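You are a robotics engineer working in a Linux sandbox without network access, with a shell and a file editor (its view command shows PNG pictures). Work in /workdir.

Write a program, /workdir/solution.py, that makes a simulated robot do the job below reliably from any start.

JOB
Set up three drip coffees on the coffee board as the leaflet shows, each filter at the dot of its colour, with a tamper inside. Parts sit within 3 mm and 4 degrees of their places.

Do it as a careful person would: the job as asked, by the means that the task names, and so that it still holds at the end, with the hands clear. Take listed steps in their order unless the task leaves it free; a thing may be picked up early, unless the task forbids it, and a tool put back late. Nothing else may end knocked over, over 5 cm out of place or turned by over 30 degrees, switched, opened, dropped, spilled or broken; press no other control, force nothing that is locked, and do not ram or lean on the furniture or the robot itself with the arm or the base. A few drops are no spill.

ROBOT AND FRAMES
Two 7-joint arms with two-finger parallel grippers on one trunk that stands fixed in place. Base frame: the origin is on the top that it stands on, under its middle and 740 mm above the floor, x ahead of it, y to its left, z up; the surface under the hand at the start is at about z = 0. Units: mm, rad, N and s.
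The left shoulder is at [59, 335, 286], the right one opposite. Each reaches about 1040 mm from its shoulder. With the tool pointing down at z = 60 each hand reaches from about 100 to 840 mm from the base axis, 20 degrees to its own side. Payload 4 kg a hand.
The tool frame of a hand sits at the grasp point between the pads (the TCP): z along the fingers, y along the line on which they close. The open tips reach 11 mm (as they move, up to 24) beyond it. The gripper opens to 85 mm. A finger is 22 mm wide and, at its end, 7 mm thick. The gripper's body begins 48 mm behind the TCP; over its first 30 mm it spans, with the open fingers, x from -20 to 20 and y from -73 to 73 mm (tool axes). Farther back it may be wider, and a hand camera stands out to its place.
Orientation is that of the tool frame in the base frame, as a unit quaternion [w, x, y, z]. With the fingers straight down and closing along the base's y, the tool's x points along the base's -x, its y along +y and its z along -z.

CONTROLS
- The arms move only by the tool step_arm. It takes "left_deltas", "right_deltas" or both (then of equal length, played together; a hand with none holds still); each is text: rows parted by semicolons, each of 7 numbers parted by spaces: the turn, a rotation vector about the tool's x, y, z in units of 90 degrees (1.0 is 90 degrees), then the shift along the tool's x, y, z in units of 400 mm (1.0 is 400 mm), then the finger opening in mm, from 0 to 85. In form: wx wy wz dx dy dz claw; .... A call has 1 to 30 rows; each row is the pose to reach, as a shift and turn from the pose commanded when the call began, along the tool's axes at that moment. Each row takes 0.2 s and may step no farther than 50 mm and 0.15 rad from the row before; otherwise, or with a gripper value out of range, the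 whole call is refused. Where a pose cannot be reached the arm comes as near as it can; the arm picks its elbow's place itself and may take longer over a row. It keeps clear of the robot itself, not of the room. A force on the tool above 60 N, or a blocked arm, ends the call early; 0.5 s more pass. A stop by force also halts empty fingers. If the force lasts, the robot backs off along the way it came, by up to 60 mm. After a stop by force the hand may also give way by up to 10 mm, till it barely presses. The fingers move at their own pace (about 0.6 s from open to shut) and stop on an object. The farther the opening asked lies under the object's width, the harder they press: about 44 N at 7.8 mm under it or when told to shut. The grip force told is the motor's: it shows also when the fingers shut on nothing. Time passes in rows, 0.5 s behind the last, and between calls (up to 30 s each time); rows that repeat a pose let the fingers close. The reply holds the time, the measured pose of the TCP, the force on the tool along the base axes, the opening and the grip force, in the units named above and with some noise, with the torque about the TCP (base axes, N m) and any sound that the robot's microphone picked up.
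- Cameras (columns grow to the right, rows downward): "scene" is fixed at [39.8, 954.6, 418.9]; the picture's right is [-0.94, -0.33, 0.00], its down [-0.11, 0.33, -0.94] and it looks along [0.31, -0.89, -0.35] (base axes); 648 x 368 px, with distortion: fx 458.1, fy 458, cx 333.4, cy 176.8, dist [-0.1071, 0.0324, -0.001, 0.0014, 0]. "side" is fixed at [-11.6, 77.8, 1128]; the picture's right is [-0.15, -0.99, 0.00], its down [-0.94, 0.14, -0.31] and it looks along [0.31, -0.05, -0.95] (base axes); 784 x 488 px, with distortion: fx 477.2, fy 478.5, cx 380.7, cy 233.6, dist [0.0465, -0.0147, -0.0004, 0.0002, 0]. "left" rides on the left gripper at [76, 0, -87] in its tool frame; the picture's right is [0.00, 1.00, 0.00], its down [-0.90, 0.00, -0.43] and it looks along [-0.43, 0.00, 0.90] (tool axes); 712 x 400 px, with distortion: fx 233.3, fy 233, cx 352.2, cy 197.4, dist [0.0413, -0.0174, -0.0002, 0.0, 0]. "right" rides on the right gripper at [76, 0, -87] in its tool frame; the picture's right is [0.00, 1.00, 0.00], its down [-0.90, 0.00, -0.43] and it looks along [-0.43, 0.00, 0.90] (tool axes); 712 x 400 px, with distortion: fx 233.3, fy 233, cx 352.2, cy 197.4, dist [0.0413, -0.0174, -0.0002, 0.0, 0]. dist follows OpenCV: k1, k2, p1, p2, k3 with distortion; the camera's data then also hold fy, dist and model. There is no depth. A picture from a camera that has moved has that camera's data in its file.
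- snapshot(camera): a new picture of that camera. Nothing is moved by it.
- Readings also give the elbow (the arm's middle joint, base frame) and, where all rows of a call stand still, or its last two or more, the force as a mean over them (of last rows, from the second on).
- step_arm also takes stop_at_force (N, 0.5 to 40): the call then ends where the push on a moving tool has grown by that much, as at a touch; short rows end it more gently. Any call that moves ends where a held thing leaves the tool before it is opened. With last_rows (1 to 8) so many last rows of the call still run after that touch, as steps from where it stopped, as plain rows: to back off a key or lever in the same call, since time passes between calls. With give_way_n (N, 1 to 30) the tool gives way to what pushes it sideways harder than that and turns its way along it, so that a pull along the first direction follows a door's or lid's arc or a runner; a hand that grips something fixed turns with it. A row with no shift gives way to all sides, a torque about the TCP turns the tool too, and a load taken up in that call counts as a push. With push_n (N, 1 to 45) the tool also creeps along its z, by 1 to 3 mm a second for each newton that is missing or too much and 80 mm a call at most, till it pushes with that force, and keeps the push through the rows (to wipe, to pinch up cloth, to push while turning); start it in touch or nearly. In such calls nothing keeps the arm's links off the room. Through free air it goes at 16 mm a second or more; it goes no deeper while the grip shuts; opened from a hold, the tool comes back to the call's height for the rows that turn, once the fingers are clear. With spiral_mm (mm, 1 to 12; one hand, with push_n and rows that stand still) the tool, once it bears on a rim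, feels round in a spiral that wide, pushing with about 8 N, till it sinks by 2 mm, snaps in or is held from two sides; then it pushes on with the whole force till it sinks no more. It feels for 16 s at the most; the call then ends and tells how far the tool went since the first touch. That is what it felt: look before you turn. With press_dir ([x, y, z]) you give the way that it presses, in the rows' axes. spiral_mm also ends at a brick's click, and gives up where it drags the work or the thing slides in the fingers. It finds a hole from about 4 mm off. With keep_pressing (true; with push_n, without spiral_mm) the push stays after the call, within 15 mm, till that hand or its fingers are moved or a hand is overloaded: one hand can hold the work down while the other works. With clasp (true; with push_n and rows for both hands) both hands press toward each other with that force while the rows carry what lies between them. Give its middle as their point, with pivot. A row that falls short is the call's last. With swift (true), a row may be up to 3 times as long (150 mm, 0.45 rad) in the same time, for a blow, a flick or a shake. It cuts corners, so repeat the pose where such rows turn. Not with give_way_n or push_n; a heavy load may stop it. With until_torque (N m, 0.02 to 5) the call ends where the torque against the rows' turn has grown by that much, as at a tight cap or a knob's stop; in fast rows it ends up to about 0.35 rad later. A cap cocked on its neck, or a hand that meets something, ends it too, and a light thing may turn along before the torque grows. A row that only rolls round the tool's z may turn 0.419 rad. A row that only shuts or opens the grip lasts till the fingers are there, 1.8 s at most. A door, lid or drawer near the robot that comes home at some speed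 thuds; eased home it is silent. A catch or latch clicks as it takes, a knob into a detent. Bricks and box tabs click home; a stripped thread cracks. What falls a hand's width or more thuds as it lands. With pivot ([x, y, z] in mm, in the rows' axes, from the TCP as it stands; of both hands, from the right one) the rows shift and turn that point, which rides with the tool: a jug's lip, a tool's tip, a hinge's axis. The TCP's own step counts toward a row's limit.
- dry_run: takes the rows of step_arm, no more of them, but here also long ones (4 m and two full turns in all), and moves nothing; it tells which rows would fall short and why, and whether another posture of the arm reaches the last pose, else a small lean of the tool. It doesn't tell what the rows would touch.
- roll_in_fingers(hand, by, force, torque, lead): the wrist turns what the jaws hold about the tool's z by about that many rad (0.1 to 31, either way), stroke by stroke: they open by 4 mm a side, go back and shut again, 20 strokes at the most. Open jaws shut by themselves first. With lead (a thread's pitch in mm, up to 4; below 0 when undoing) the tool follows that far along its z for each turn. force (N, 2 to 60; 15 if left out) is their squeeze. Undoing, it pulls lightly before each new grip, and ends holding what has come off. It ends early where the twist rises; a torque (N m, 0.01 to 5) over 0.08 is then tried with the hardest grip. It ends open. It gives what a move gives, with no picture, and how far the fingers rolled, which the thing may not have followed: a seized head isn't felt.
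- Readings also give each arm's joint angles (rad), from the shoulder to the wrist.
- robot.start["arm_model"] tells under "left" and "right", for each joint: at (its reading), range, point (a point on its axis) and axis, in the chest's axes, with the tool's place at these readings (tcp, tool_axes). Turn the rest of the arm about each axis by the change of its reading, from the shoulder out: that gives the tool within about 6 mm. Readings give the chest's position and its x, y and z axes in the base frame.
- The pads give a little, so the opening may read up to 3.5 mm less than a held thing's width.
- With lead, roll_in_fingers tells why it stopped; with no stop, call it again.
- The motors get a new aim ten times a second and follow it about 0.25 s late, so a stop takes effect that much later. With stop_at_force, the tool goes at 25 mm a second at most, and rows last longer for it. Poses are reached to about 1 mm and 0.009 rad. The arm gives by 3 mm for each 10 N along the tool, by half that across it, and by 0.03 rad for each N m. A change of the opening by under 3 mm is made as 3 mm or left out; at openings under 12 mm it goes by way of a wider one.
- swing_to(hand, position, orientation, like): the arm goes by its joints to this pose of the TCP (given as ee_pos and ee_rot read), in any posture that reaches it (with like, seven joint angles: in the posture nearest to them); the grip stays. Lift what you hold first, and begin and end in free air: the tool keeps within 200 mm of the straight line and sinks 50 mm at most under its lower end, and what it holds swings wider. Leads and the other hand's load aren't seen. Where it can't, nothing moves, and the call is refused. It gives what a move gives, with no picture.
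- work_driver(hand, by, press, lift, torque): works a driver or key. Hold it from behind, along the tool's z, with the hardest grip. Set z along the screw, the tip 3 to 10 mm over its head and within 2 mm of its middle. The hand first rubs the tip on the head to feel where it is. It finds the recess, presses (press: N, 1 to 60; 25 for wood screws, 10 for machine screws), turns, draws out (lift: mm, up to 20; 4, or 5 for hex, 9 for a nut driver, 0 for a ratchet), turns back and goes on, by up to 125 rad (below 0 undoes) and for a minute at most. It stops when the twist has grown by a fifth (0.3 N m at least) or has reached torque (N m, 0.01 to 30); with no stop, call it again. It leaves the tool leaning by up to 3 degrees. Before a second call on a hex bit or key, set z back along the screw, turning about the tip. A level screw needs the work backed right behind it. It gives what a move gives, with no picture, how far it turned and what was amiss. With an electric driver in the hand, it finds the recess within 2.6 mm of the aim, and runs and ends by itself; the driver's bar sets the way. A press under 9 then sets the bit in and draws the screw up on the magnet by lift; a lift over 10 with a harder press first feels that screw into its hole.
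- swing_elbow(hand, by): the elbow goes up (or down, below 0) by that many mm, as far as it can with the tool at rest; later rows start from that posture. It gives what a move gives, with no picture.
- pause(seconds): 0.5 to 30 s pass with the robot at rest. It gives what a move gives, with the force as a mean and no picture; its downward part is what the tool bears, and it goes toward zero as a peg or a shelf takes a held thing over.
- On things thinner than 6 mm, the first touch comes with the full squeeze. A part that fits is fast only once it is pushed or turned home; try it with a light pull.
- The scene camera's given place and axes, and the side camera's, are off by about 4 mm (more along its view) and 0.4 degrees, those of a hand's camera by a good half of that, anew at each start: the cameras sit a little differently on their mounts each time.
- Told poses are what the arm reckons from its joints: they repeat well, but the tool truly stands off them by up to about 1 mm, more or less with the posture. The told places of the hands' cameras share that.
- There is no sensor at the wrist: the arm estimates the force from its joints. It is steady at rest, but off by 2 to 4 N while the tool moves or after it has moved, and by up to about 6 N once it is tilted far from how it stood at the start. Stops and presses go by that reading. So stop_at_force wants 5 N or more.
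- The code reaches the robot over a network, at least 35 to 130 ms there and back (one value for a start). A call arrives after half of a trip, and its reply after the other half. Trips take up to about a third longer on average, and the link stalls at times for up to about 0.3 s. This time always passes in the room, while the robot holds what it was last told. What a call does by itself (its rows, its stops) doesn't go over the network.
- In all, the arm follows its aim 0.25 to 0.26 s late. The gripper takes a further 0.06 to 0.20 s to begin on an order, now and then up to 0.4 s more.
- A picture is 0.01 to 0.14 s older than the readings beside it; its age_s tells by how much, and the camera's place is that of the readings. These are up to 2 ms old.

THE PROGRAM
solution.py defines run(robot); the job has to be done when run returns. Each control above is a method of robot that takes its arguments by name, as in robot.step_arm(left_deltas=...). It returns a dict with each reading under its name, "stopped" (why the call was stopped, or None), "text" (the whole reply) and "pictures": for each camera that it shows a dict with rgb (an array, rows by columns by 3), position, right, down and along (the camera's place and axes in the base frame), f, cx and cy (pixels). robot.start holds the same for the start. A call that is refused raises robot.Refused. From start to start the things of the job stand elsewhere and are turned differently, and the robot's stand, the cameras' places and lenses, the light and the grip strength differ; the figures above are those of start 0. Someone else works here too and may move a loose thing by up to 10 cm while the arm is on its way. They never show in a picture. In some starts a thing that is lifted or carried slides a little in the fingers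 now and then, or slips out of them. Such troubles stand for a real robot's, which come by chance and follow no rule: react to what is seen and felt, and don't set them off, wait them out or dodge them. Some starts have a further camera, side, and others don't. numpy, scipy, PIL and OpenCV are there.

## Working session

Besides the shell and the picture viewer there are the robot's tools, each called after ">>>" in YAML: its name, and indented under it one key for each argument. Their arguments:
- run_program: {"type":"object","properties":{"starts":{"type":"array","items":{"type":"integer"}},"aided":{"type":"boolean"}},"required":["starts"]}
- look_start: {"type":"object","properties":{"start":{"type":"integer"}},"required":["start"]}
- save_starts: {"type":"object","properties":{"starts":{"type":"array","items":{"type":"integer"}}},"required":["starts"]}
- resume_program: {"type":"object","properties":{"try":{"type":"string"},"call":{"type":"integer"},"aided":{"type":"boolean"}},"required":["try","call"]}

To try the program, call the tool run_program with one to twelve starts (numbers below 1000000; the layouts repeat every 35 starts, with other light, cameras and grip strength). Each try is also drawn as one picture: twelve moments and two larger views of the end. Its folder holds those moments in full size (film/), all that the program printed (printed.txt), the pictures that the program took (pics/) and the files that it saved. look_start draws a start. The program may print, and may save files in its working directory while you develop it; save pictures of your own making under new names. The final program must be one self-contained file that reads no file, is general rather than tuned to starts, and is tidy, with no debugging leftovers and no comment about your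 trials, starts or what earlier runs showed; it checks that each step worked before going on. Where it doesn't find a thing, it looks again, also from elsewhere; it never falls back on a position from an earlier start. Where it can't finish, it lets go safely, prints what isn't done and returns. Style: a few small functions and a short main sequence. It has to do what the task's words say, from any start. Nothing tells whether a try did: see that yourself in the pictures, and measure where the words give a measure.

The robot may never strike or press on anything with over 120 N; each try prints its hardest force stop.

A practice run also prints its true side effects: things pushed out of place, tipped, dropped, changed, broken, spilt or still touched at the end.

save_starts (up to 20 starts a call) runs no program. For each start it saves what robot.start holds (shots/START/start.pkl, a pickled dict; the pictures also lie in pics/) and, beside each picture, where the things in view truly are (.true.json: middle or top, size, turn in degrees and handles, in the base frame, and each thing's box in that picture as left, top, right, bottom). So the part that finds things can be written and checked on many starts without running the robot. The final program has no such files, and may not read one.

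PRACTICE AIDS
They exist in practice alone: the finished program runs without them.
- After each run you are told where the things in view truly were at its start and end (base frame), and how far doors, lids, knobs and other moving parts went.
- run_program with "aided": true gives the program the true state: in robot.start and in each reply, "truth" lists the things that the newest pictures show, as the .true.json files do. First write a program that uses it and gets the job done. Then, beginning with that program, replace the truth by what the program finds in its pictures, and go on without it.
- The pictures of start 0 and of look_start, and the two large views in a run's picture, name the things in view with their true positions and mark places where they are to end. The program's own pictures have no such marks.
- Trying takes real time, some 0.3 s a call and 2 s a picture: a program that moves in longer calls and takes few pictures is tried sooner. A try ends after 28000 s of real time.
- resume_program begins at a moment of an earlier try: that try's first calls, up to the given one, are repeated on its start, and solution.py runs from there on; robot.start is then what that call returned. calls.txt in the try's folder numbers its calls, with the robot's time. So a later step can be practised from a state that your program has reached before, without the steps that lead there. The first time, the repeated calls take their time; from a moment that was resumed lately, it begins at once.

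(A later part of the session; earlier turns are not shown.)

View /workdir/runs/034_start1032/film.png

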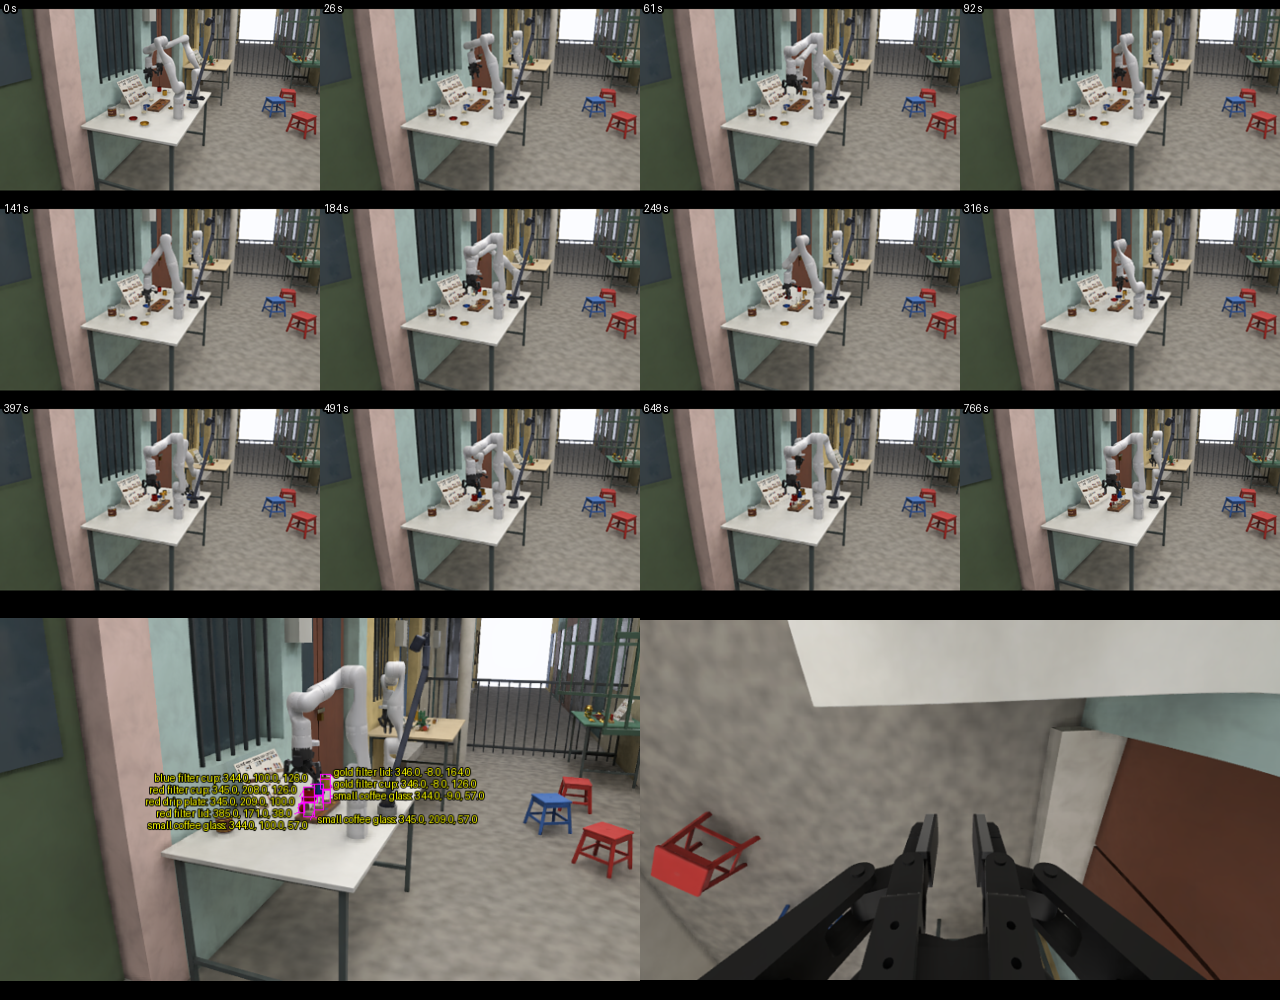

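```bash
cd /workdir; sed -n 420,900p solution.py
```

```text
    def score(offsets):
        outline = sum(Rings(shot, *poses(offsets)).outline(part.look) for shot in shots)
        return outline - 0.03 * np.log1p((offsets * stiffness) ** 2).sum(1)
    level, pivot = turn(UP, yaw), part.foot + part.holds[0] * part.axis
    feet, frames = poses(best_fit(score, spread)[None])
    score = max(Rings(shots[-1], feet, frames).roundness(part.look, edge)[0] for edge in (0, 1))
    return replace(part, foot=feet[0], axis=frames[0, :, 2], score=score)


def locate(shots, part, reach):
    """Measures a part that rests on something level, within reach of where it is thought to be."""
    return measure(shots, part, [reach, reach, 0, 0, reach / 30 * part.lying])


def rings_of(shot, part):
    return Rings(shot, part.foot[None], axes_along(part.axis))


def agreement(shots, part):
    return np.mean([rings_of(shot, part).outline(part.look) for shot in shots])


def certainty(shot, part):
    """How surely the picture shows this measured, upright part, from 0 to 1."""
    rings, colour = rings_of(shot, part), COLOURS.index(part.colour) if part.colour else 0
    return rings.roundness(part.kind)[0] ** 2 * rings.likeness(part.kind)[0, colour]


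def is_there(shot, part):
    return agreement([shot], part) > 0.4 or not part.lying and certainty(shot, part) > 0.25


def is_on_top(shot, part):
    """Whether a picture from above shows this measured part at the top of its stack."""
    fit = rings_of(shot, part).roundness(part.kind)[0] * agreement([shot], part)
    return fit > 0.38 and (part.kind != 'lid' or certainty(shot, part) > 0.45)  # a cup's rim can pass for a lid's


def detect(shot, kind, spots):
    """The upright parts of this kind that the picture shows at any of the spots."""
    scores = Rings(shot, spots, count=16).likeness(kind)
    for _ in range(6):
        index, colour = np.unravel_index(scores.argmax(), scores.shape)
        if scores[index, colour] < 0.25:
            return
        scores[np.linalg.norm(spots - spots[index], axis=1) < 45] = 0
        part = locate([shot], Part(kind, COLOURS[colour] if kind in COLOURED else None, spots[index]), 10)
        part.score = certainty(shot, part)
        if part.score > (0.3 if kind == 'tin' else 0.55):
            yield replace(part, score=part.score - np.linalg.norm(part.foot - shot.at) / 2000)


def in_view(shot, spots, height, solids):
    """The spots over which the picture shows a point at this height, near enough and clear of the solids."""
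    free = shot.rgb[..., 0].copy()
    for solid in solids:
        shot.blank(free, solid)
    spots = spots[np.linalg.norm((spots - shot.at) * LEVEL, axis=1) < 380]
    return spots[np.isfinite(shot.pick(free, spots + UP * height))]


def find_parts(shot, kinds, spots, solids):
    """The upright parts in the picture, leaving out what lies behind the solids."""
    found = []
    for kind in sorted(kinds, key=lambda kind: kind != 'cup'):  # a cup's wall can pass for a lid
        shown = in_view(shot, spots, EDGES[kind][0][1], solids + [part.hull() for part in found if part.kind == 'cup'])
        found += detect(shot, kind, shown) if len(shown) else ()
    return found


def find_trace(shot, like, spots, solids):
    """The spot that shows most of a cup's colour or of a glass's milk, clear of the solids; None if there is none."""
    image, layer, size = (shot.tints, COLOURS.index(like.colour), 20) if like.colour else (shot.marks, MARKS.index('milk'), 8)
    height = LYING[like.kind][1]
    spots = in_view(shot, spots, height, solids)
    scores = np.nan_to_num(Rings(shot, spots).mean(image, size, height)[:, layer]) if len(spots) else np.zeros(1)
    if scores.max() < 0.5:
        return None
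    return spots[(np.linalg.norm(spots - spots[scores.argmax()], axis=1) < 45) & (scores > 0.9 * scores.max())].mean(0)


def find_fallen(shots, like, trace):
    """A part like this one at its trace, standing or lying as fits the pictures best; None if it is not there."""
    ways = circle(1 if like.colour else 24, 0, 12)
    trials = [like.stood(trace)] + [like.laid(trace + way, np.arctan2(way[1], way[0])) for way in ways]
    part = max((locate(shots, trial, 14) for trial in trials), key=partial(agreement, shots))
    return locate(shots, part, 4) if agreement(shots, part) > 0.6 else None


def find_dots(shot):
    """The coloured dots that the picture shows whole, as (colour, place)."""
    for index, colour in enumerate(COLOURS):
        _, _, stats, middles = cv2.connectedComponentsWithStats(np.uint8(shot.tints[..., index] > 0.5))
        spots = shot.on_plane(middles[stats[:, cv2.CC_STAT_AREA] > 12], BOARD_SIZE[2])
        inside, around = (sample(shot.tints, Rings(shot, spots).ring(DOT_RADIUS + k, 0)).mean(1)[:, index] for k in (-3, 4))
        for spot in spots[inside - around > 0.6]:
            spot += best_fit(lambda shifts: np.nansum(Rings(shot, spot + shifts).edge(DOT_RADIUS, 0) ** 0.5, 1), [2, 2, 0])
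            edge = Rings(shot, spot[None]).edge(DOT_RADIUS, 0)
            if np.mean(edge > 0.03) > 0.9:
                yield colour, spot


def find_board(shots):
    """The board, from three dots in a row with wood on one side of them; None if it is not seen."""
    def support(board):
        far_side = np.array([board.point(colour, 40, BOARD_SIZE[2]) for colour in COLOURS])
        red, _, blue = np.vstack([shot.pick(shot.rgb, far_side) for shot in shots]).T
        hits = [colour for colour, dot in dots if apart(dot, board.dot(colour)) < 8]
        return len(hits) * (set(hits) == set(COLOURS)) * ((red - blue > 0.07).sum() > (red - blue < 0.07).sum())
    dots, boards = [dot for shot in shots for dot in find_dots(shot)], []
    for (first, a), (last, b) in permutations(dots, 2):
        if first != last and abs(apart(a, b) - 2 * RECESS_PITCH) < 8:
            yaw = np.arctan2(b[0] - a[0], a[1] - b[1])
            order = first, *set(COLOURS) - {first, last}, last
            boards.append(Board((a + b) / 2 * LEVEL - turn(UP, yaw)[:, 0] * DOT_X, yaw, order))
    return max(filter(support, boards), key=support, default=None)


def fit_board(board, shots, mount, calibrate=False):
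    """The board and, if asked, the camera's mount, fitted to the dots; and how many of them were seen."""
    seen = [(shot, colour, shot.project(dot)) for shot in shots for colour, dot in find_dots(shot)
            if apart(dot, board.dot(colour)) < 12]

    def misses(x):
        trial = replace(board, middle=board.middle + [*x[:2], 0], yaw=board.yaw + x[2])
        for shot in shots:
            shot.remount(mount + x[3:])
        return np.concatenate([shot.project(trial.dot(colour)) - pixel for shot, colour, pixel in seen] + [0.2 * x / play])
    play = np.r_[10, 10, 0.03, MOUNT_PLAY] if calibrate else np.r_[5, 5, 0.01, MOUNT_PLAY / 1000]
    x = least_squares(misses, np.zeros(9), x_scale=play, loss='soft_l1', f_scale=0.4).x
    return replace(board, middle=board.middle + [*x[:2], 0], yaw=board.yaw + x[2]), mount + x[3:], len(seen)


def tracked_points(a, b):
    """Corners that two nearby pictures both show, as points in the room."""
    grey = [np.uint8(np.nan_to_num(shot.rgb.mean(2) * 200).clip(0, 255)) for shot in (a, b)]
    mask = cv2.erode(np.uint8(np.isfinite(a.rgb[..., 0])), np.ones((21, 21)))
    here = cv2.goodFeaturesToTrack(grey[0], 600, 0.01, 5, mask=mask)[:, 0]
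    there = cv2.calcOpticalFlowPyrLK(*grey, here, None, winSize=(15, 15), maxLevel=4)[0]
    back = cv2.calcOpticalFlowPyrLK(*grey[::-1], there, None, winSize=(15, 15), maxLevel=4)[0]
    points = cv2.triangulatePoints(*(shot.matrix @ np.c_[np.eye(3), -shot.at] for shot in (a, b)), here.T, there.T)
    points = (points[:3] / points[3]).T
    return points[(np.linalg.norm(back - here, axis=1) < 0.5) & (np.linalg.norm(b.project(points) - there, axis=1) < 1.5)]


def find_leaflet(a, b):
    """The leaflet, as the leaning plane with most print on it; None if it is not seen whole."""
    def densest(values, span):
        inside = (values >= values[:, None]) & (values < values[:, None] + span)
        return inside[inside.sum(1).argmax()]

    def plane(yaw):
        ahead, sideways, up = (points @ turn(UP, yaw)).T
        front = ahead - up * np.tan(LEAFLET_LEAN)
        on = densest(front, 8)
        return yaw, front[on], sideways[on]
    points = tracked_points(a, b)
    points = points[(points[:, 2] > 20) & (points[:, 2] < LEAFLET_SIZE[2])]
    if len(points) < 40:
        return None
    yaw, front, sideways = max(map(plane, np.arange(-0.7, 0.7, 0.005)), key=lambda fit: len(fit[1]))
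    sideways = sideways[densest(sideways, LEAFLET_SIZE[1] - 5)]
    if len(sideways) < 40 or np.ptp(sideways) < 0.85 * LEAFLET_SIZE[1]:
        return None
    leaflet = Leaflet(turn(UP, yaw) @ [front.mean(), (sideways.min() + sideways.max()) / 2, 0], yaw)
    across, sides = leaflet.axes[:, 1], leaflet.face().reshape(15, 15, 3)[[0, -1]].reshape(-1, 3)

    def contrast(shift):
        step = a.pick(a.rgb, sides + (shift + 2) * across) - a.pick(a.rgb, sides + (shift - 2) * across)
        return np.nansum(np.linalg.norm(step, axis=1))
    return replace(leaflet, front=leaflet.front + max(range(-20, 21), key=contrast) * across)


# ---------------------------------------------------------------- arms

CAMERA = np.array([76.0, 0.0, -87.0])  # in the tool frame
SIGHT = np.array([-0.1, 0.0, 1.0])     # a line of sight from there that passes clear of what the hand holds
HIGH = 320.0                           # at this height the hand passes over everything
SQUASH = 6.5                           # a held part never reads this much narrower than it is


@dataclass(frozen=True)
class Pose:
    """A tool pose: pointing down, leant by tilt about the line of closing and by roll across it, turned by yaw."""
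    at: np.ndarray
    yaw: float
    tilt: float = 0.0
    roll: float = 0.0

    @cached_property
    def axes(self):
        return Rotation.from_euler('ZXY', [self.yaw, self.roll, self.tilt]).as_matrix() @ DOWN

    def moved(self, shift):
        return replace(self, at=self.at + shift)

    def raised(self, z):
        """This pose, lifted to z if it is lower."""
        return self.moved(UP * max(z - self.at[2], 0))

    def backed(self, rise):
        """This pose, drawn back along the fingers until it has risen that much."""
        along = self.axes[:, 2]
        return self.moved(along * rise / along[2])

    def watching(self, point):
        """This pose, shifted on the level until its camera has a good view of the point."""
        camera, sight = self.at + self.axes @ CAMERA, self.axes @ SIGHT
        return self.moved(point - camera - sight * (point - camera)[2] / sight[2])


def tip_reach(width):
    """How far the finger tips stand beyond the TCP at this opening."""
    return np.sqrt(57.15 ** 2 - (width / 2 - 5.6) ** 2) - 32.65


class Arm:
    def __init__(self, robot, hand):
        self.robot, self.hand = robot, hand
        self.side = 1 if hand == 'left' else -1
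        model = robot.start['arm_model'][hand]
        joints = np.array(model['point'] + [model['tcp']]) + robot.start['chest position']
        self.shoulder = np.append(joints[0, :2], joints[1, 2])
        self.lengths = np.linalg.norm(np.diff(joints[[1, 3, 5, 7]], axis=0), axis=1)
        self.limits = np.array(model['range'])
        self.claw = 85.0
        self.mount = np.zeros(6)
        self.held = None  # the part between the fingers, in the tool frame
        self.read(robot.start)

    def read(self, reply, aim=None):
        """Takes in a reply and keeps track of the commanded pose; tells whether the aim was reached."""
        self.at = np.array(reply[self.hand + '_ee_pos'])
        self.axes = Rotation.from_quat(reply[self.hand + '_ee_rot'], scalar_first=True).as_matrix()
        self.width = reply[self.hand + '_width']
        self.joints = np.array(reply[self.hand + '_joint angles'])
        self.aim_at, self.aim_axes = self.at, self.axes
        if aim is None or reply['stopped']:
            return False
        lag = Rotation.from_matrix(self.axes @ aim.axes.T).as_rotvec()
        if np.linalg.norm(self.at - aim.at) > 5 or np.linalg.norm(lag) > 0.04:
            return False
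        self.aim_at = aim.at + 0.5 * (self.at - aim.at)
        self.aim_axes = Rotation.from_rotvec(0.5 * lag).as_matrix() @ aim.axes
        return True

    @property
    def pose(self):
        yaw, roll, tilt = Rotation.from_matrix(self.aim_axes @ DOWN).as_euler('ZXY')
        return Pose(self.aim_at, yaw, tilt, roll if abs(roll) > 0.05 else 0.0)

    @property
    def load(self):
        """The held part, in the base frame."""
        return replace(self.held, foot=self.at + self.axes @ self.held.foot, axis=self.axes @ self.held.axis)

    def polar(self, pose):
        """Radius, bearing, height, twist, tilt and roll about the shoulder, alike for both arms."""
        x, y = pose.at[:2] - self.shoulder[:2]
        bearing = np.arctan2(self.side * y, x)
        twist = (self.side * pose.yaw - bearing + 0.3) % (2 * np.pi) - 0.3
        return np.array([np.hypot(x, y), bearing, pose.at[2], twist, pose.tilt, pose.roll])

    def from_polar(self, radius, bearing, z=HIGH, twist=0.35, tilt=0.0, roll=0.0):
        x, y = self.shoulder[:2] + radius * np.array([np.cos(bearing), self.side * np.sin(bearing)])
        return Pose(np.array([x, y, z]), self.side * (bearing + twist), tilt, roll)

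    def yaw_at(self, point, twist):
        return self.side * (self.polar(Pose(point, 0))[1] + twist)

    def posture(self, pose):
        """Joint angles with the elbow up, or None if the pose is out of easy reach."""
        upper, fore, hand = self.lengths
        mirror = np.diag([1, self.side, 1])
        axes = mirror @ pose.axes @ mirror
        x, y, z = mirror @ (pose.at - self.shoulder) - hand * axes[:, 2]
        span, bearing = np.linalg.norm([x, y, z]), np.arctan2(y, x)
        other = np.array([0, -2 * abs(self.shoulder[1])])  # the other arm's base, which this one must not pass closely
        passing = np.clip(other[1] * y / (x ** 2 + y ** 2), 0, 1) * np.array([x, y])
        if not upper - fore < span < upper + fore - 12 or apart(passing, other) < 125:
            return None
        elbow = np.pi - np.arccos((upper ** 2 + fore ** 2 - span ** 2) / (2 * upper * fore))
        lean = np.arctan2(np.hypot(x, y), z) - np.arccos((upper ** 2 + span ** 2 - fore ** 2) / (2 * upper * span))
        wrist = (turn(UP, bearing) @ turn([0, 1, 0], lean + elbow)).T @ axes
        joints = np.array([-bearing, lean, 0, elbow, np.arctan2(wrist[1, 2], wrist[0, 2]),
                           np.arccos(np.clip(wrist[2, 2], -1, 1)), np.arctan2(-wrist[2, 1], wrist[2, 0])])
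        inside = (joints > self.limits[:, 0] + 0.06) & (joints < self.limits[:, 1] - 0.06)
        return joints if inside.all() and abs(joints[4]) < 1.2 else None

    def reaches(self, poses):
        return all(self.posture(pose) is not None for pose in poses)

    def pillar(self, parked):
        """The room kept round the arm's base and, if it is parked, its upper arm, as balls (x, y, z, radius)."""
        heights = np.arange(0, self.shoulder[2] + parked * self.lengths[0], 22)
        return np.array([(*self.shoulder[:2], z, 66 if z < self.shoulder[2] else 74) for z in heights])

    @staticmethod
    def line(a, b):
        """Poses along the straight way from a to b."""
        spin = np.array([(b.yaw - a.yaw + np.pi) % (2 * np.pi) - np.pi, b.tilt - a.tilt, b.roll - a.roll])
        count = int(max(np.linalg.norm(b.at - a.at) / 40, np.linalg.norm(spin) / 0.12)) + 1
        return [Pose(a.at + k * (b.at - a.at), *k * spin + [a.yaw, a.tilt, a.roll]) for k in np.arange(1, count + 1) / count]

    def arc(self, a, b):
        """Poses along the way round the shoulder from a to b."""
        a, b = self.polar(a), self.polar(b)
        d = b - a
        length = np.linalg.norm([d[0], max(a[0], b[0]) * d[1], d[2]])
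        count = int(max(length / 40, np.linalg.norm([d[1] + d[3], *d[4:]]) / 0.12)) + 1
        return [self.from_polar(*(a + k * d)) for k in np.arange(1, count + 1) / count]

    def call(self, control, **arguments):
        try:
            return getattr(self.robot, control)(**arguments)
        except self.robot.Refused as refusal:
            raise Trouble(f'{control} was refused: {refusal}') from None

    def play(self, poses, **options):
        """Sends the poses as rows of one call; tells whether the last one was reached."""
        rows = []
        for pose in poses:
            spin = Rotation.from_matrix(self.aim_axes.T @ pose.axes).as_rotvec() / (np.pi / 2)
            shift = self.aim_axes.T @ (pose.at - self.aim_at) / 400
            rows.append(' '.join(f'{v:.6f}' for v in (*spin, *shift, self.claw)))
        reply = self.call('step_arm', **{self.hand + '_deltas': ';'.join(rows)}, **options)
        reached = self.read(reply, poses[-1])
        if self.held and ('left the tool' in (reply['stopped'] or '') or self.width < self.held.width - SQUASH):
            part, self.held = self.load, None
            raise Dropped(part)
        return reached

    def follow(self, poses):
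        poses = poses + poses[-1:]
        for first in range(0, len(poses), 30):
            if not self.play(poses[first:first + 30]):
                raise Stuck(f'the {self.hand} arm did not get where it was sent')

    def go(self, *poses):
        """Moves in straight lines through the poses."""
        self.follow([step for a, b in zip((self.pose, *poses), poses) for step in self.line(a, b)])

    def feel(self, pose):
        """Moves gently toward the pose and stops at a touch; tells whether it got there."""
        return self.play(self.line(self.pose, pose), stop_at_force=7)

    def fingers(self, opening):
        self.claw = float(np.clip(opening, 0, 85))
        self.play([self.pose])

    def swing(self, pose):
        """Goes to the pose by the joints, which also puts the elbow up again."""
        reply = self.call('swing_to', hand=self.hand, position=pose.at.tolist(), like=self.posture(pose).tolist(),
                          orientation=Rotation.from_matrix(pose.axes).as_quat(scalar_first=True).tolist())
        reached = self.read(reply, pose)
        if not reached:
            raise Stuck(f'the {self.hand} arm did not swing to where it was sent')

    def look(self):
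        reply = self.call('snapshot', camera=self.hand)
        return Shot(reply['pictures'][self.hand], self)


# ---------------------------------------------------------------- the table and keeping clear

MAST_BALLS = np.c_[np.linspace([0, 0, 100], [-150, 0, 800], 30), np.full(30, 26)]
MAST_BOXES = [(np.array([0, 0, 92]), np.eye(3), np.array([77, 29, 17])),
              (np.array([0, 0, 40]), np.eye(3), np.array([44, 44, 40]))]


def hand_balls(width):
    """The hand with its wrist and cameras as balls (x, y, z, radius), in the tool frame."""
    tip, pad = tip_reach(width), width / 2
    finger = [(x, pad + 6, tip - back, 7) for x in (-5, 5) for back in (7, 18, 29)]
    finger += [(0, pad + 14, tip - 46, 20), (0, (pad + 72) / 2, (tip - 124) / 2, 17), (0, 53, -78, 18),
               (0, 16, -80, 32), (62, 28, -157, 22)]
    middle = [(86, 0, -100, 24), (58, 0, -115, 14), (62, 0, -157, 22), (-42, 0, -100, 26)]
    middle += [(0, 0, -back, 43) for back in range(120, 340, 35)]
    return np.vstack([finger, np.multiply(finger, [1, -1, 1, 1]), middle])


def load_balls(held):
    """The outline of a held part as balls, in the tool frame."""
    kind = KINDS[held.kind]
    top = 8 if held.kind in KNOBBED else kind.height
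    rims = np.vstack([circle(kind.radius - 3, z, 12) for z in (3, top / 2, top - 3)])
    return np.c_[held.foot + rims @ axes_along(held.axis).T, np.full(len(rims), 3)]


def outside(gaps):
    """Signed distance to a convex solid, given the gaps to its faces on the last axis."""
    return np.linalg.norm(np.maximum(gaps, 0), axis=-1) + np.minimum(gaps.max(-1), 0)


class Obstacles:
    def __init__(self, parts, boxes, balls):
        self.posts = np.array([(*p.foot[:2], KINDS[p.kind].radius, p.top[2]) for p in parts if not p.lying]).reshape(-1, 4)
        self.boxes = MAST_BOXES + boxes + [part.box() for part in parts if part.lying]
        self.balls = np.vstack([MAST_BALLS, balls])

    def gaps(self, points):
        around = cdist(points[:, :2], self.posts[:, :2]) - self.posts[:, 2]
        gaps = [outside(np.dstack([around, points[:, 2:] - self.posts[:, 3]])).min(1, initial=np.inf),
                (cdist(points, self.balls[:, :3]) - self.balls[:, 3]).min(1)]
        return np.min(gaps + [outside(abs((points - middle) @ axes) - half) for middle, axes, half in self.boxes], 0)

    def clearance(self, poses, shape):
        """The least gap between the shape, at any of the poses, and the obstacles."""
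        points = np.vstack([pose.at + shape[:, :3] @ pose.axes.T for pose in poses])
        radii = np.tile(shape[:, 3], len(poses))
        over_table = (points[:, 2] - radii).min()  # its height is well known, so a small gap will do
        return min((self.gaps(points) - radii).min(), over_table * 8)


class Table:
    """What is known of the things on the table."""

    def __init__(self):
        self.board = self.leaflet = None
        self.loose = []
        self.stacks = {colour: {} for colour in COLOURS}  # by kind, how far each part sits off its place

    @property
    def placed(self):
        return [self.board.seat(kind, colour, stack[kind]) for colour, stack in self.stacks.items() for kind in stack]

    @property
    def free_height(self):
        return max([part.top[2] for part in self.loose + self.placed] + [KINDS['tin'].height]) + 18

    def lacks(self, part):
        """Whether a part like this one is still unaccounted for."""
        return sum(map(part.is_like, self.loose + self.placed)) < (1 if part.colour or part.kind == 'tin' else 3)

    def spots(self):
        """Where a loose part may rest."""
        spots = table_grid(4)
        spots[self.board.covers(spots), 2] = BOARD_SIZE[2]
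        return spots

    def solids(self, parts):
        """The outlines of the leaflet, of the stacks and of these parts."""
        return [self.leaflet.face()] + [part.hull() for part in self.placed + parts]

    def sightings(self, shots):
        """The upright loose parts that the pictures show, each once."""
        kinds = [kind for kind in KINDS if any(kind not in stack for stack in self.stacks.values())]
        solids, seen = self.solids([part for part in self.loose if part.lying]), []
        found = [part for shot in shots for part in find_parts(shot, kinds, self.spots(), solids)]
        for part in sorted(found, key=lambda part: -part.score):
            if all(apart(part.foot, other.foot) > 45 for other in seen):
                seen.append(part)
        return seen

    def take_in(self, shots):
        """Brings the loose parts up to date; returns those of them that the pictures show."""
        fresh, shown = self.sightings(shots), []
        for new, old in sorted(product(fresh, self.loose), key=lambda pair: apart(pair[0].middle, pair[1].middle)):
            moved = apart(new.middle, old.middle)
            if new in fresh and old not in shown and new.is_like(old) and moved < (20 if self.lacks(new) else 130):
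                if moved > 15 or new.score > old.score:
                    vars(old).update(vars(new))
                fresh.remove(new)
                shown.append(old)
        for new in fresh:
            if self.lacks(new):
                self.loose.append(new)
                shown.append(new)
        return shown

    def take_out(self, part):
        self.loose = [other for other in self.loose if other is not part]
        for colour, stack in self.stacks.items():
            if apart(part.foot, self.board.seat(part.kind, colour).foot) < 15:
                stack.pop(part.kind, None)

    def obstacles(self, arms, arm, *without):
        """What is in this arm's way once the other is parked, but for what stands where the given parts are."""
        parts = [part for part in self.loose + self.placed if all(apart(part.foot, other.foot) > 15 for other in without)]
        balls = np.vstack([other.pillar(parked=other is not arm) for other in arms])
        return Obstacles(parts, self.leaflet.boxes() + [self.board.box()], balls)
```

```bash
cd /workdir; sed -n 900,1445p solution.py
```

```text
        return Obstacles(parts, self.leaflet.boxes() + [self.board.box()], balls)


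# ---------------------------------------------------------------- choosing grips and ways

TILTS = np.radians([0, -12, 12, -24, 24, -34, 34])
ROLLS = np.radians([0, -12, 12, -24, 24])
ANY_TILT = 1.55
TWISTS = np.radians(np.arange(15, 345, 15))


@dataclass(frozen=True)
class Grip:
    """A way to take a part; for one that lies, the yaw is counted from its heading."""
    arm: Arm
    hold: float
    yaw: float
    tilt: float
    roll: float

    def pose(self, part):
        kind, yaw = KINDS[part.kind], self.yaw
        overlap = (kind.grip - kind.tips - 9 * abs(np.sin(self.tilt))) / np.cos(self.tilt)
        if part.lying:
            overlap, yaw = 13 - 16 * abs(self.roll), yaw + part.heading
        pose = Pose(part.foot + self.hold * part.axis, yaw, self.tilt, self.roll)
        return pose.moved(pose.axes[:, 2] * (overlap - tip_reach(part.width)))


def poised(part, pose, gap):
    """The grip pose, drawn back until the finger tips are that far over the part."""
    return pose.backed(part.hull()[:, 2].max() + 24 + gap - pose.at[2])


def in_tool(part, at, axes):
    return replace(part, foot=axes.T @ (part.foot - at), axis=axes.T @ part.axis)


def setting_pose(held, place, yaw):
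    """The pose that brings the held part to the place; the yaw is free only if that is upright."""
    if place.lying:
        yaw = place.heading + np.pi * (held.axis[0] > 0)
    ahead, _, up = place.axis @ turn(UP, yaw)
    pose = Pose(place.foot, yaw, np.arctan2(held.axis[0], -held.axis[2]) + np.arctan2(ahead, up))
    return pose.moved(-pose.axes @ held.foot)


class Planner:
    """Places are given as parts: the part as it is to be."""

    def __init__(self, table, arms):
        self.table, self.arms = table, arms
        self.tried = []  # the arms and poses of the grips and settings tried since the last one that worked

    def pose_cost(self, arm, pose, gap):
        """Low for a pose with room round it and an easy wrist that is unlike those tried in vain."""
        if gap <= 2:
            return np.inf
        repeats = sum(1 + 6 * ramp(np.linalg.norm(old.axes - pose.axes), 0.8, 0)
                      for other, old in self.tried if other is arm and apart(old.at, pose.at) < 40)
        return 10 * np.exp(-gap / 6) + 0.15 * abs(arm.polar(pose)[3] - 0.5) + 4 * abs(pose.roll) + repeats

    def grip_gap(self, arm, part, pose):
        """The least gap of hand and part on the way to this grip and back."""
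        way = [pose.backed(rise) for rise in (0, 25, 50, 75, self.table.free_height)]
        if not arm.reaches([way[0], way[-1]]):
            return -np.inf
        obstacles = self.table.obstacles(self.arms, arm, part)
        return min(obstacles.clearance(way, hand_balls(part.opening)),
                   obstacles.clearance(way[1:], load_balls(in_tool(part, pose.at, pose.axes))) + 10)

    def grips(self, part):
        """For each arm and each way to hold the part the best grip, as (cost, grip), the cheapest first."""
        def priced(grip):
            pose = grip.pose(part)
            cost = self.pose_cost(grip.arm, pose, self.grip_gap(grip.arm, part, pose)) + abs(grip.hold - part.holds[0]) / 15
            return cost + 3 * abs(grip.tilt) * (not part.lying) + apart(grip.arm.shoulder, part.foot) / 500, grip
        grips = []
        for arm, hold, tilt, flip in product(self.arms, part.holds, TILTS, range(1 + part.lying)):
            ways = product([np.pi * flip], ROLLS) if part.lying else product(arm.yaw_at(part.foot, TWISTS), [0])
            grips.append(min((priced(Grip(arm, hold, yaw, tilt, roll)) for yaw, roll in ways), key=itemgetter(0)))
        return sorted((grip for grip in grips if grip[0] < np.inf), key=itemgetter(0))

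    def viewpoint(self, held, place, pose):
        """Where the hand, on its way to this setting pose, looks at the place."""
        pose = pose.moved(UP * (self.table.free_height - place.hull()[:, 2].min()))
        return pose if held.lying else pose.watching(place.foot + UP * KINDS[held.kind].plunge)

    def best_setting(self, arm, held, place, *without):
        """The cost and the pose of the best way to set the held part down at the place."""
        def gap(pose):
            view = self.viewpoint(held, place, pose)
            way = [pose, pose.raised(view.at[2]), view]
            if not arm.reaches(way):
                return -np.inf
            return min(obstacles.clearance(way, hand), obstacles.clearance([view], load) + 5)
        obstacles = self.table.obstacles(self.arms, arm, place, *without)
        hand, load = hand_balls(min(held.width + 12, 85)), load_balls(held)
        yaws = [0] if place.lying else arm.yaw_at(place.foot, TWISTS)
        poses = [setting_pose(held, place, yaw) for yaw in yaws]
        return min(((self.pose_cost(arm, pose, gap(pose)), pose) for pose in poses), key=itemgetter(0))

    def transfer(self, part, place, max_tilt, grips=None):
        """The grip that best takes the part to the place; None if there is none."""
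        best, least = None, np.inf
        for cost, grip in self.grips(part) if grips is None else grips:
            pose = grip.pose(part)
            held = in_tool(part, pose.at, pose.axes)
            tilt = setting_pose(held, place, 0).tilt
            cost += 3 * abs(tilt) * part.lying
            if cost < least and abs(tilt) <= max_tilt and tilt > -0.65:  # beyond that the camera is under the hand
                cost += self.best_setting(grip.arm, held, place, part)[0]
                if cost < least:
                    best, least = grip, cost
        return best

    def free_places(self, part):
        """Places for the part on the bare table, the roomiest first; for one that lies, at last also lying ones."""
        spots = table_grid(30)
        reach = cdist(spots[:, :2], [arm.shoulder[:2] for arm in self.arms]).min(1)
        spots = spots[(reach > 290) & (reach < 560) & (spots[:, 0] > 120) & (abs(spots[:, 1]) < 520)]
        gaps = self.table.obstacles(self.arms, None).gaps(spots + UP * 10)
        order = np.argsort(abs(spots[:, 1]) / 20 - np.minimum(gaps, 90))
        spots = spots[order][gaps[order] > 55][:80]
        yield from map(part.stood, spots)
        for twist, spot in product((0.5, 1.5, 5.3), spots) if part.lying else ():
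            arm = min(self.arms, key=lambda arm: apart(arm.shoulder, spot))
            yield part.laid(spot, arm.yaw_at(spot, twist) + np.pi)

    def staging_place(self, part, seat):
        """A free place to which the part can be taken and from which it can go on; None if there is none."""
        def goes_on(place):
            if place.lying:
                return self.transfer(place, place.stood(place.middle * LEVEL), ANY_TILT)
            return self.transfer(place, seat, KINDS[part.kind].max_tilt)
        grips = self.grips(part)
        return next((place for place in self.free_places(part)
                     if self.transfer(part, place, ANY_TILT, grips) and goes_on(place)), None)

    def outlooks(self, point, height, tilt):
        """Arms and poses for pictures of a point from up to three sides."""
        arms = sorted(self.arms, key=lambda arm: (not arm.held, apart(arm.shoulder, point)))
        for twists in np.array_split(TWISTS, 3):
            for arm, twist in product(arms, twists):
                pose = Pose(point * LEVEL + UP * height, arm.yaw_at(point, twist), tilt).watching(point)
                if arm.reaches([pose]) and self.table.obstacles(self.arms, arm).clearance([pose], hand_balls(85)) > 20:
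                    yield arm, pose
                    break

    def way(self, arm, goal):
        """Poses to the goal: up, round the shoulder and down, no higher than is needed to keep clear."""
        def merit(way):
            return min(obstacles.clearance(way[1:-1], shape), 14) - 8 * (not arm.reaches(way))
        obstacles, start = self.table.obstacles(self.arms, arm), arm.pose
        shape, hang = hand_balls(arm.claw), 25
        if arm.held:
            shape, hang = np.vstack([hand_balls(arm.width), load_balls(arm.held)]), arm.at[2] - arm.load.foot[2]
        ways = []
        for height in np.arange(self.table.free_height + hang, 370, 25):
            a, b = start.raised(height), goal.raised(height)
            inner, outer = sorted(map(arm.polar, (a, b)), key=lambda polar: polar[0])
            corner = arm.from_polar(max(inner[0], 330), *outer[1:])
            plumb = [a, *(Pose(pose.at, pose.yaw) for pose in (a, corner, b)), b]
            for stops in ([a, b], [a, corner, b], plumb):
                middle = [pose for here, there in zip(stops, stops[1:]) for pose in arm.arc(here, there)]
                ways.append(arm.line(start, a) + middle + arm.line(b, goal))
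                if merit(ways[-1]) >= 14:
                    return ways[-1]
        return max(ways, key=merit)


# ---------------------------------------------------------------- the job

SURVEY = [(320, 1.3, 0.25), (480, 0.7, 0), (320, 0.35, 0.25), (480, 0.1, 0),  # radius, bearing and tilt
          (480, -0.5, 0), (320, -0.5, 0.25), (320, -1.3, 0.25)]
SLANT = -0.5  # the hand's tilt for a look at the side of a thing
ATTEMPTS = 12
TOLERANCE = 3.0


class Job:
    def __init__(self, robot):
        self.arms = [Arm(robot, 'left'), Arm(robot, 'right')]
        self.table = Table()
        self.planner = Planner(self.table, self.arms)
        self.active = self.arms[0]
        self.tries = Counter()
        self.last_seen = None  # where a part went missing
        self.in_doubt = False  # whether the stacks may have been disturbed

    def park(self, arm):
        """Takes the arm out to its own side, with the elbow up."""
        rest = arm.from_polar(350, 1.25)
        if np.linalg.norm(rest.at - arm.at) < 10:
            return
        before = arm.from_polar(370, 1.05)
        try:
            arm.follow(self.planner.way(arm, before) if self.table.leaflet else
                       arm.line(arm.pose, arm.pose.raised(HIGH)) + arm.arc(arm.pose.raised(HIGH), before))
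        except Stuck:
            arm.play(arm.line(arm.pose, arm.pose.raised(HIGH)))
        arm.swing(rest)

    def engage(self, arm):
        """Clears the table for this arm."""
        for other in self.arms:
            if other is not arm or abs(arm.joints[2]) > 1.3:
                self.park(other)
        self.active = arm

    def travel(self, arm, goal):
        try:
            arm.follow(self.planner.way(arm, goal))
        except Stuck:
            self.park(arm)
            arm.follow(self.planner.way(arm, goal))

    def overlook(self, arm, pose):
        """A picture from a pose that is high above everything."""
        self.engage(arm)
        arm.follow(self.planner.way(arm, pose) if arm.at[2] < HIGH - 5 else arm.arc(arm.pose, pose))
        return arm.look()

    def sweep(self, twist):
        """Pictures of the whole table, each with the arm that took it."""
        for arm, (radius, bearing, tilt) in product(self.arms, SURVEY):
            yield arm, self.overlook(arm, arm.from_polar(radius, bearing, HIGH, twist, tilt * np.cos(twist)))

    def survey(self):
        """Finds the board, the leaflet and the parts, and calibrates the hands' cameras."""
        for arm in self.arms:
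            self.park(arm)
        pictures = []
        for twist in (0.35, 1.9):
            pictures += self.sweep(twist)
            self.table.board = find_board([shot for _, shot in pictures])
            if self.table.board:
                break
        else:
            raise Trouble('the board was not found')
        self.locate_leaflet()
        for arm in self.arms[::-1]:
            self.calibrate(arm)
        for arm, shot in pictures:
            shot.remount(arm.mount)
        self.table.take_in([shot for _, shot in pictures])
        if len(self.table.loose) <= len(STEPS) * len(COLOURS):
            self.table.take_in([shot for _, shot in self.sweep(1.9)])

    def locate_leaflet(self):
        for arm, shift in product(self.arms[::-1], ([120, 0, HIGH], [40, 0, HIGH], [120, 150, HIGH], [120, -150, HIGH])):
            poses = [Pose(self.table.board.middle + shift + [0, y, 0], 0.0, -0.45) for y in (-20, 20)]
            if arm.reaches(poses) and abs(arm.polar(poses[0])[3] - np.pi) < np.pi:
                self.table.leaflet = find_leaflet(*(self.overlook(arm, pose) for pose in poses))
                if self.table.leaflet:
                    return
        raise Trouble('the leaflet was not found')

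    def calibrate(self, arm):
        """Fits the camera's mount to pictures of the dots, taken while the hand turns over the board."""
        self.engage(arm)
        middle, shots = self.table.board.middle, []
        for z, twist in ((270, 0.3), (145, 0.3), (145, 1.87), (145, 3.44), (145, 5.0), (270, 3.44)):
            pose = Pose(middle + UP * z, arm.yaw_at(middle, twist))
            self.travel(arm, pose)
            shots.append(arm.look())
        self.table.board, arm.mount, count = fit_board(self.table.board, shots, arm.mount, calibrate=True)
        if count < 8:
            raise Trouble('too few dots were seen to calibrate a camera')

    def views_of(self, point, height=HIGH, tilt=0.0):
        """Pictures of a point from several sides."""
        for arm, pose in self.planner.outlooks(point, height, tilt):
            self.engage(arm)
            arm.claw = arm.claw if arm.held else 85
            self.travel(arm, pose)
            yield arm.look()

    def follow_trace(self, shot, like):
        """Looks closely at anything in the picture that may be a fallen part like this one."""
        table = self.table
        trace = find_trace(shot, like, table.spots(), table.solids(table.loose))
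        shots = [] if trace is None else list(self.views_of(trace, table.free_height + 50, SLANT))
        part = shots and find_fallen(shots, like, trace)
        if part and all(apart(part.middle, other.middle) > 35 for other in table.loose):
            table.loose.append(part)

    def find(self, seat):
        """The nearest loose part for this seat; if one has gone missing, the table is searched for it first."""
        table, hint, self.last_seen = self.table, self.last_seen, None
        if hint is not None or not any(map(seat.is_like, table.loose)):
            sweeps = (shot for _, shot in chain(self.sweep(0.35), self.sweep(1.9)))
            for shot in chain(() if hint is None else self.views_of(hint), sweeps):
                if seat.kind in LYING and table.lacks(seat):
                    self.follow_trace(shot, seat)
                table.take_in([shot])
                if not table.lacks(seat):
                    break
        known = list(filter(seat.is_like, table.loose))
        if not known:
            raise Missing(f'the {seat} was not found')
        return min(known, key=lambda part: apart(part.foot, seat.foot))

    def approach(self, part, grip):
        """Comes down over the part, looking twice; tells whether the planned grip still holds."""
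        table, arm, pose, planned, shots = self.table, grip.arm, grip.pose(part), part.top, []
        self.planner.tried.append((arm, pose))
        self.engage(arm)
        arm.claw = part.opening
        self.travel(arm, pose.backed(table.free_height + 25 - pose.at[2]))
        for near in (False, True):
            if near:
                arm.go(poised(part, pose, 12))
            shots.append(arm.look())
            part.score = 0
            shown = part not in table.loose or part in table.take_in(shots[-1:])
            seen = locate(shots, part, 8) if part.lying else locate(shots[-1:], part, 4)
            if not shown and not is_there(shots[-1], seen):
                table.loose.remove(part)
                self.last_seen = part.foot
                arm.go(pose.backed(table.free_height))
                raise Trouble(f'the {part} is not where it was')
            part.foot, part.axis = seen.foot, seen.axis
            pose = grip.pose(part)
            if apart(part.top, planned) > 8 or self.planner.grip_gap(arm, part, pose) < 0:
                return False
        return True

    def take(self, part, grip):
        """Takes the part from just above it and lifts it clear."""
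        arm, pose = grip.arm, grip.pose(part)
        above = poised(part, pose, 4)
        arm.go(above)
        if arm.feel(pose):
            arm.fingers(part.width - 10)
            seen = measure([arm.look()], part, [6, 6, 0, 0, 0], pose.yaw, [1, 1, 0, 0, 0])
            if -SQUASH < arm.width - part.width < (5 if part.lying else 2.5) and seen.score > 0.15:
                self.table.take_out(part)
                self.planner.tried.clear()
                arm.held = in_tool(seen, arm.at, arm.axes)
                return arm.go(pose.backed(max(self.table.free_height - part.hull()[:, 2].min(), 10)))
            arm.fingers(part.opening)
        arm.go(above, above.backed(30))
        raise Trouble(f'the {part} was not gripped')

    def fetch(self, part, place, max_tilt):
        """Picks the part up for that place; returns the arm, or None if no grip serves both places."""
        for _ in range(ATTEMPTS):
            grip = self.planner.transfer(part, place, max_tilt)
            if not grip:
                return None
            if self.approach(part, grip):
                self.take(part, grip)
                return grip.arm
        raise Trouble(f'the {part} does not stay put')

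    def watch_load(self, arm, shot):
        """Measures anew how the held part sits, as it may have slid or turned in the fingers."""
        load = arm.load
        seen = measure([shot], load, [6, 1.5, 12, 0.6 if load.lying else 0.15, 0], arm.pose.yaw, [1.5, 1, 0.3, 40, 0])
        if seen.score > 0.35:
            arm.held = in_tool(seen, arm.at, arm.axes)

    def carry(self, arm, place):
        """Takes the held part to where the camera sees its place; returns that picture."""
        cost, pose = self.planner.best_setting(arm, arm.held, place)
        if cost == np.inf:
            raise Trouble(f'the {arm.held} cannot be brought to its place as it is held')
        self.planner.tried.append((arm, pose))
        self.travel(arm, self.planner.viewpoint(arm.held, place, pose))
        shot = arm.look()
        self.watch_load(arm, shot)
        return shot

    def aim(self, arm, kind, colour):
        """Carries the held part to its stack; returns its place and how far the part below is off that."""
        table, stack, below = self.table, self.table.stacks[colour], GOES_INTO.get(kind)
        for _ in range(3):
            shot = self.carry(arm, table.board.seat(kind, colour))
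            table.board, _, dots = fit_board(table.board, [shot], arm.mount)
            if below:
                host = locate([shot], table.board.seat(below, colour, stack[below]), 6)
                offset = host.foot - table.board.seat(below, colour).foot
                if host.score > 0.5 and rings_of(shot, host).roundness(below)[0] > 0.2:
                    stack[below] = offset if dots else stack[below]
                    return table.board.seat(kind, colour, offset - stack[below]), stack[below]
            elif dots:
                return table.board.seat(kind, colour), np.zeros(3)
            table.board = find_board(list(self.views_of(table.board.middle))) or table.board
        self.in_doubt = True
        raise Trouble(f'the place for the {arm.held} was not seen')

    def lower(self, arm, place, offset=0):
        """Lowers the held part gently to just over the place; returns the height at which it stopped."""
        plunge, start = KINDS[arm.held.kind].plunge, arm.pose

        def over(rise):
            return setting_pose(arm.held, place, start.yaw).moved(offset + UP * rise)
        arm.go(over(0).raised(start.at[2]), over(plunge + 14))
        self.watch_load(arm, arm.look())
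        arm.go(over(plunge + 5))
        arm.feel(over(1.5))
        return arm.load.foot[2] - place.foot[2]

    def release(self, arm, place):
        """Eases the held part into the place, opens the fingers a little and draws the hand up."""
        arm.feel(setting_pose(arm.held, place, arm.pose.yaw).moved(-UP * 0.3))
        arm.held = None
        self.planner.tried.clear()
        arm.fingers(KINDS[place.kind].width + (7 if place.kind in KNOBBED else 12))
        arm.go(arm.pose.raised(max(place.top[2] + 50, self.table.free_height + 25)))

    def look_down(self, eye, twist):
        """A picture from this point over the board, by which the board's place is also corrected."""
        for arm in sorted(self.arms, key=lambda arm: arm is not self.active):
            yaw = arm.side * max(arm.side * arm.yaw_at(eye, twist), 0)
            pose = Pose(eye - Pose(eye, yaw).axes @ CAMERA, yaw)
            if arm.reaches([pose]):
                break
        self.engage(arm)
        self.travel(arm, pose)
        shot = arm.look()
        self.table.board = fit_board(self.table.board, [shot], arm.mount)[0]
        return shot

    def inspect(self, kind, colour):
        """Tells whether the part is in its stack, and notes how far off its place it sits."""
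        table, stack = self.table, self.table.stacks[colour]
        height = max(table.board.seat(kind, colour).top[2] + 25, table.free_height) + 112
        for x, twist in ((-8 if kind == 'tamper' else DOT_X, 0.35), (-15, 1.2)):
            shot = self.look_down(table.board.point(colour, x, height), twist)
            seat = table.board.seat(kind, colour)
            seen = locate([shot], seat, 8)
            if is_on_top(shot, seen):
                stack[kind] = seen.foot - seat.foot
                if kind in KNOBBED:  # the cup may have been shifted with it
                    cup = table.board.seat('cup', colour)
                    stack['cup'] = locate([shot], cup, 8).foot - cup.foot if kind == 'tamper' else stack[kind]
                return True
        stack.pop(kind, None)
        self.last_seen = seat.foot
        return False

    def take_stock(self):
        """Looks down each stack until a part is seen in its place, counting in one that may have fallen into it."""
        fell = self.last_seen
        for colour, stack in self.table.stacks.items():
            landed = fell is not None and apart(fell, self.table.board.seat('glass', colour).foot) < 25
            any(self.inspect(kind, colour) for kind in STEPS[:len(stack) + landed][::-1])
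        self.in_doubt = False

    def set_in(self, arm, kind, colour):
        """Enters the part below at its middle and then centres both; takes aim anew if it catches."""
        for depth in (0.6, 0.6, 1.4):
            seat, offset = self.aim(arm, kind, colour)
            height = arm.at[2]
            if self.lower(arm, seat, offset) < depth * KINDS[kind].plunge:
                return self.release(arm, seat)
            arm.go(arm.pose.raised(height))
        raise Trouble(f'the {arm.held} does not go into its place')

    def set_aside(self, arm, places):
        """Sets the held part down at the first of the places that it can be brought to."""
        for place in places:
            if self.planner.best_setting(arm, arm.held, place)[0] < np.inf:
                self.carry(arm, place)
                self.lower(arm, place)
                self.release(arm, place)
                return self.table.loose.append(place)
        raise Trouble(f'no spot was found to set the {arm.held} down')

    def restage(self, part, colour):
        """Moves the part, or else one that hems it in, to where it is easy to take."""
        nearest = sorted((p for p in self.table.loose if p.kind in STEPS), key=lambda p: apart(p.middle, part.middle))
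        for other in (p for p in nearest if apart(p.middle, part.middle) < 140):
            place = self.planner.staging_place(other, self.table.board.seat(other.kind, other.colour or colour))
            if place:
                arm = self.fetch(other, place, ANY_TILT)
                return arm and self.set_aside(arm, [place])
        raise Missing(f'the {part} is out of reach')

    def empty_hands(self):
        for arm in self.arms:
            if arm.held:
                self.set_aside(arm, self.planner.free_places(arm.held))

    def install(self, kind, colour):
        """Takes a part to its place, from the table or from where it sits askew, and checks it."""
        stack, seat = self.table.stacks[colour], self.table.board.seat(kind, colour)
        part = self.table.board.seat(kind, colour, stack[kind]) if kind in stack else self.find(seat)
        stubborn = kind not in stack and len(self.planner.tried) >= 3
        arm = None if stubborn else self.fetch(part, seat, KINDS[kind].max_tilt)
        if arm:
            self.set_in(arm, kind, colour)
            self.in_doubt = not self.inspect(kind, colour)
        elif kind not in stack:
            self.restage(part, colour)

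    def next_step(self):
        """The first part that is not in its place and can be put there, as (kind, colour), or None."""
        for (layer, kind), colour in product(enumerate(STEPS), COLOURS):
            stack, tries = self.table.stacks[colour], self.tries[kind, colour]
            limit = np.inf if kind == 'tamper' else min(1.5 + 0.35 * tries, TOLERANCE - 0.3)  # the cup centres it
            askew = len(stack) == layer + 1 and np.linalg.norm(stack[kind]) > limit
            if tries < ATTEMPTS and (len(stack) == layer or askew):
                return kind, colour
        return None

    def attempt(self, step):
        """One try at a step; what an earlier one left amiss is seen to first."""
        self.tries[step] += 1
        try:
            self.empty_hands()
            if self.in_doubt:
                self.take_stock()
            else:
                self.install(*step)
        except Missing as trouble:
            print(trouble)
            self.tries[step] = ATTEMPTS
        except Trouble as trouble:
            print(f'{trouble}; trying again')
            if isinstance(trouble, Dropped):
                self.last_seen, self.in_doubt = trouble.part.foot, True

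    def finish(self):
        """Sets down what is still held, clears the hands away and tells what is not done."""
        for step in (self.empty_hands, *(partial(self.park, arm) for arm in self.arms)):
            try:
                step()
            except Trouble as trouble:
                print(trouble)
        left = [f'{kind} at the {colour} dot' for kind, colour in product(STEPS, COLOURS)
                if np.linalg.norm(self.table.stacks[colour].get(kind, np.inf)) > TOLERANCE]
        print('Not done: ' + ', '.join(left) if left else 'All three coffees are set up.')


def run(robot):
    job = Job(robot)
    try:
        job.survey()
        while step := job.next_step():
            job.attempt(step)
    except Trouble as trouble:
        print(trouble)
    job.finish()
```

```bash
cd /workdir/dev; cat poses.py; cat sub.py; ls; ls ../runs/034_start1032/pics | tail -5; grep -n "left the tool\|stopped" ../runs/034_start1032/calls.txt | head; sed -n 1,5p ../runs/034_start1032/calls.txt | cut -c1-300
```

```text
from lib import *
def pics(run):
    fs=sorted(glob.glob(f'/workdir/runs/{run}/pics/*.png'),key=lambda f:int(os.path.basename(f).split('_')[0]))
    for f in fs:
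        if os.path.basename(f).startswith('000'): continue
        p=readpic(f); R=np.array([p['right'],p['down'],p['along']]).T
        C=np.array([[0,1,0],[-0.9,0,-0.43],[-0.43,0,0.9]]).T; A=R@np.linalg.inv(C); at=p['position']-A@CAMERA
        yield f,p,at,Rotation.from_matrix(A@DOWN).as_euler('ZXY')
if __name__=='__main__':
    for i,(f,p,at,e) in enumerate(pics(sys.argv[1])):
        if int(sys.argv[2])<=i<int(sys.argv[3]): print(i,os.path.basename(f)[:-4],at.round(0),e.round(2))
def sub(p, pairs):
    p='/workdir/dev/src/'+p
    s=open(p).read()
    for a,b in pairs:
        assert s.count(a)==1,(p,a,s.count(a))
        s=s.replace(a,b)
    open(p,'w').write(s)
def between(p,a,b,new):
    p='/workdir/dev/src/'+p
    s=open(p).read(); i=s.index(a); j=s.index(b,i) if b else len(s)
    open(p,'w').write(s[:i]+new+s[j:])
build.sh
common.py
crops.py
det.pkl
ev.py
lib.py
ly5.pkl
meas.pkl
motion0.py
mounts.pkl
odd.sh
old
poses.py
pres.pkl
pres2.pkl
refit.py
res.py
src
sub.py
t_all.py
t_b.py
t_base.py
t_below.py
t_c.py
t_cal.py
t_cert.py
t_chk.py
t_cover.py
t_creep.py
t_crop.py
t_det.py
t_det_rep.py
t_diff.py
t_dots.py
t_err.py
t_ev.py
t_hold.py
t_leaf.py
t_lid.py
t_low.py
t_ly2.py
t_ly3.py
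t_ly4.py
t_ly5.py
t_ly6.py
t_lying.py
t_m.py
t_marg.py
t_marks.py
t_meas.py
t_miss.py
t_move.py
t_nom.py
t_pres.py
t_pres2.py
t_prof.py
t_prof2.py
t_rim.py
t_rim2.py
t_rim3.py
t_roll.py
t_self.py
t_slide.py
t_trace.py
517_right.png
519_right.json
519_right.png
527_right.json
527_right.png
1 4.8 s step_arm
2 6.3 s swing_to
3 10.1 s step_arm
4 12.7 s swing_to
5 13.9 s step_arm
```

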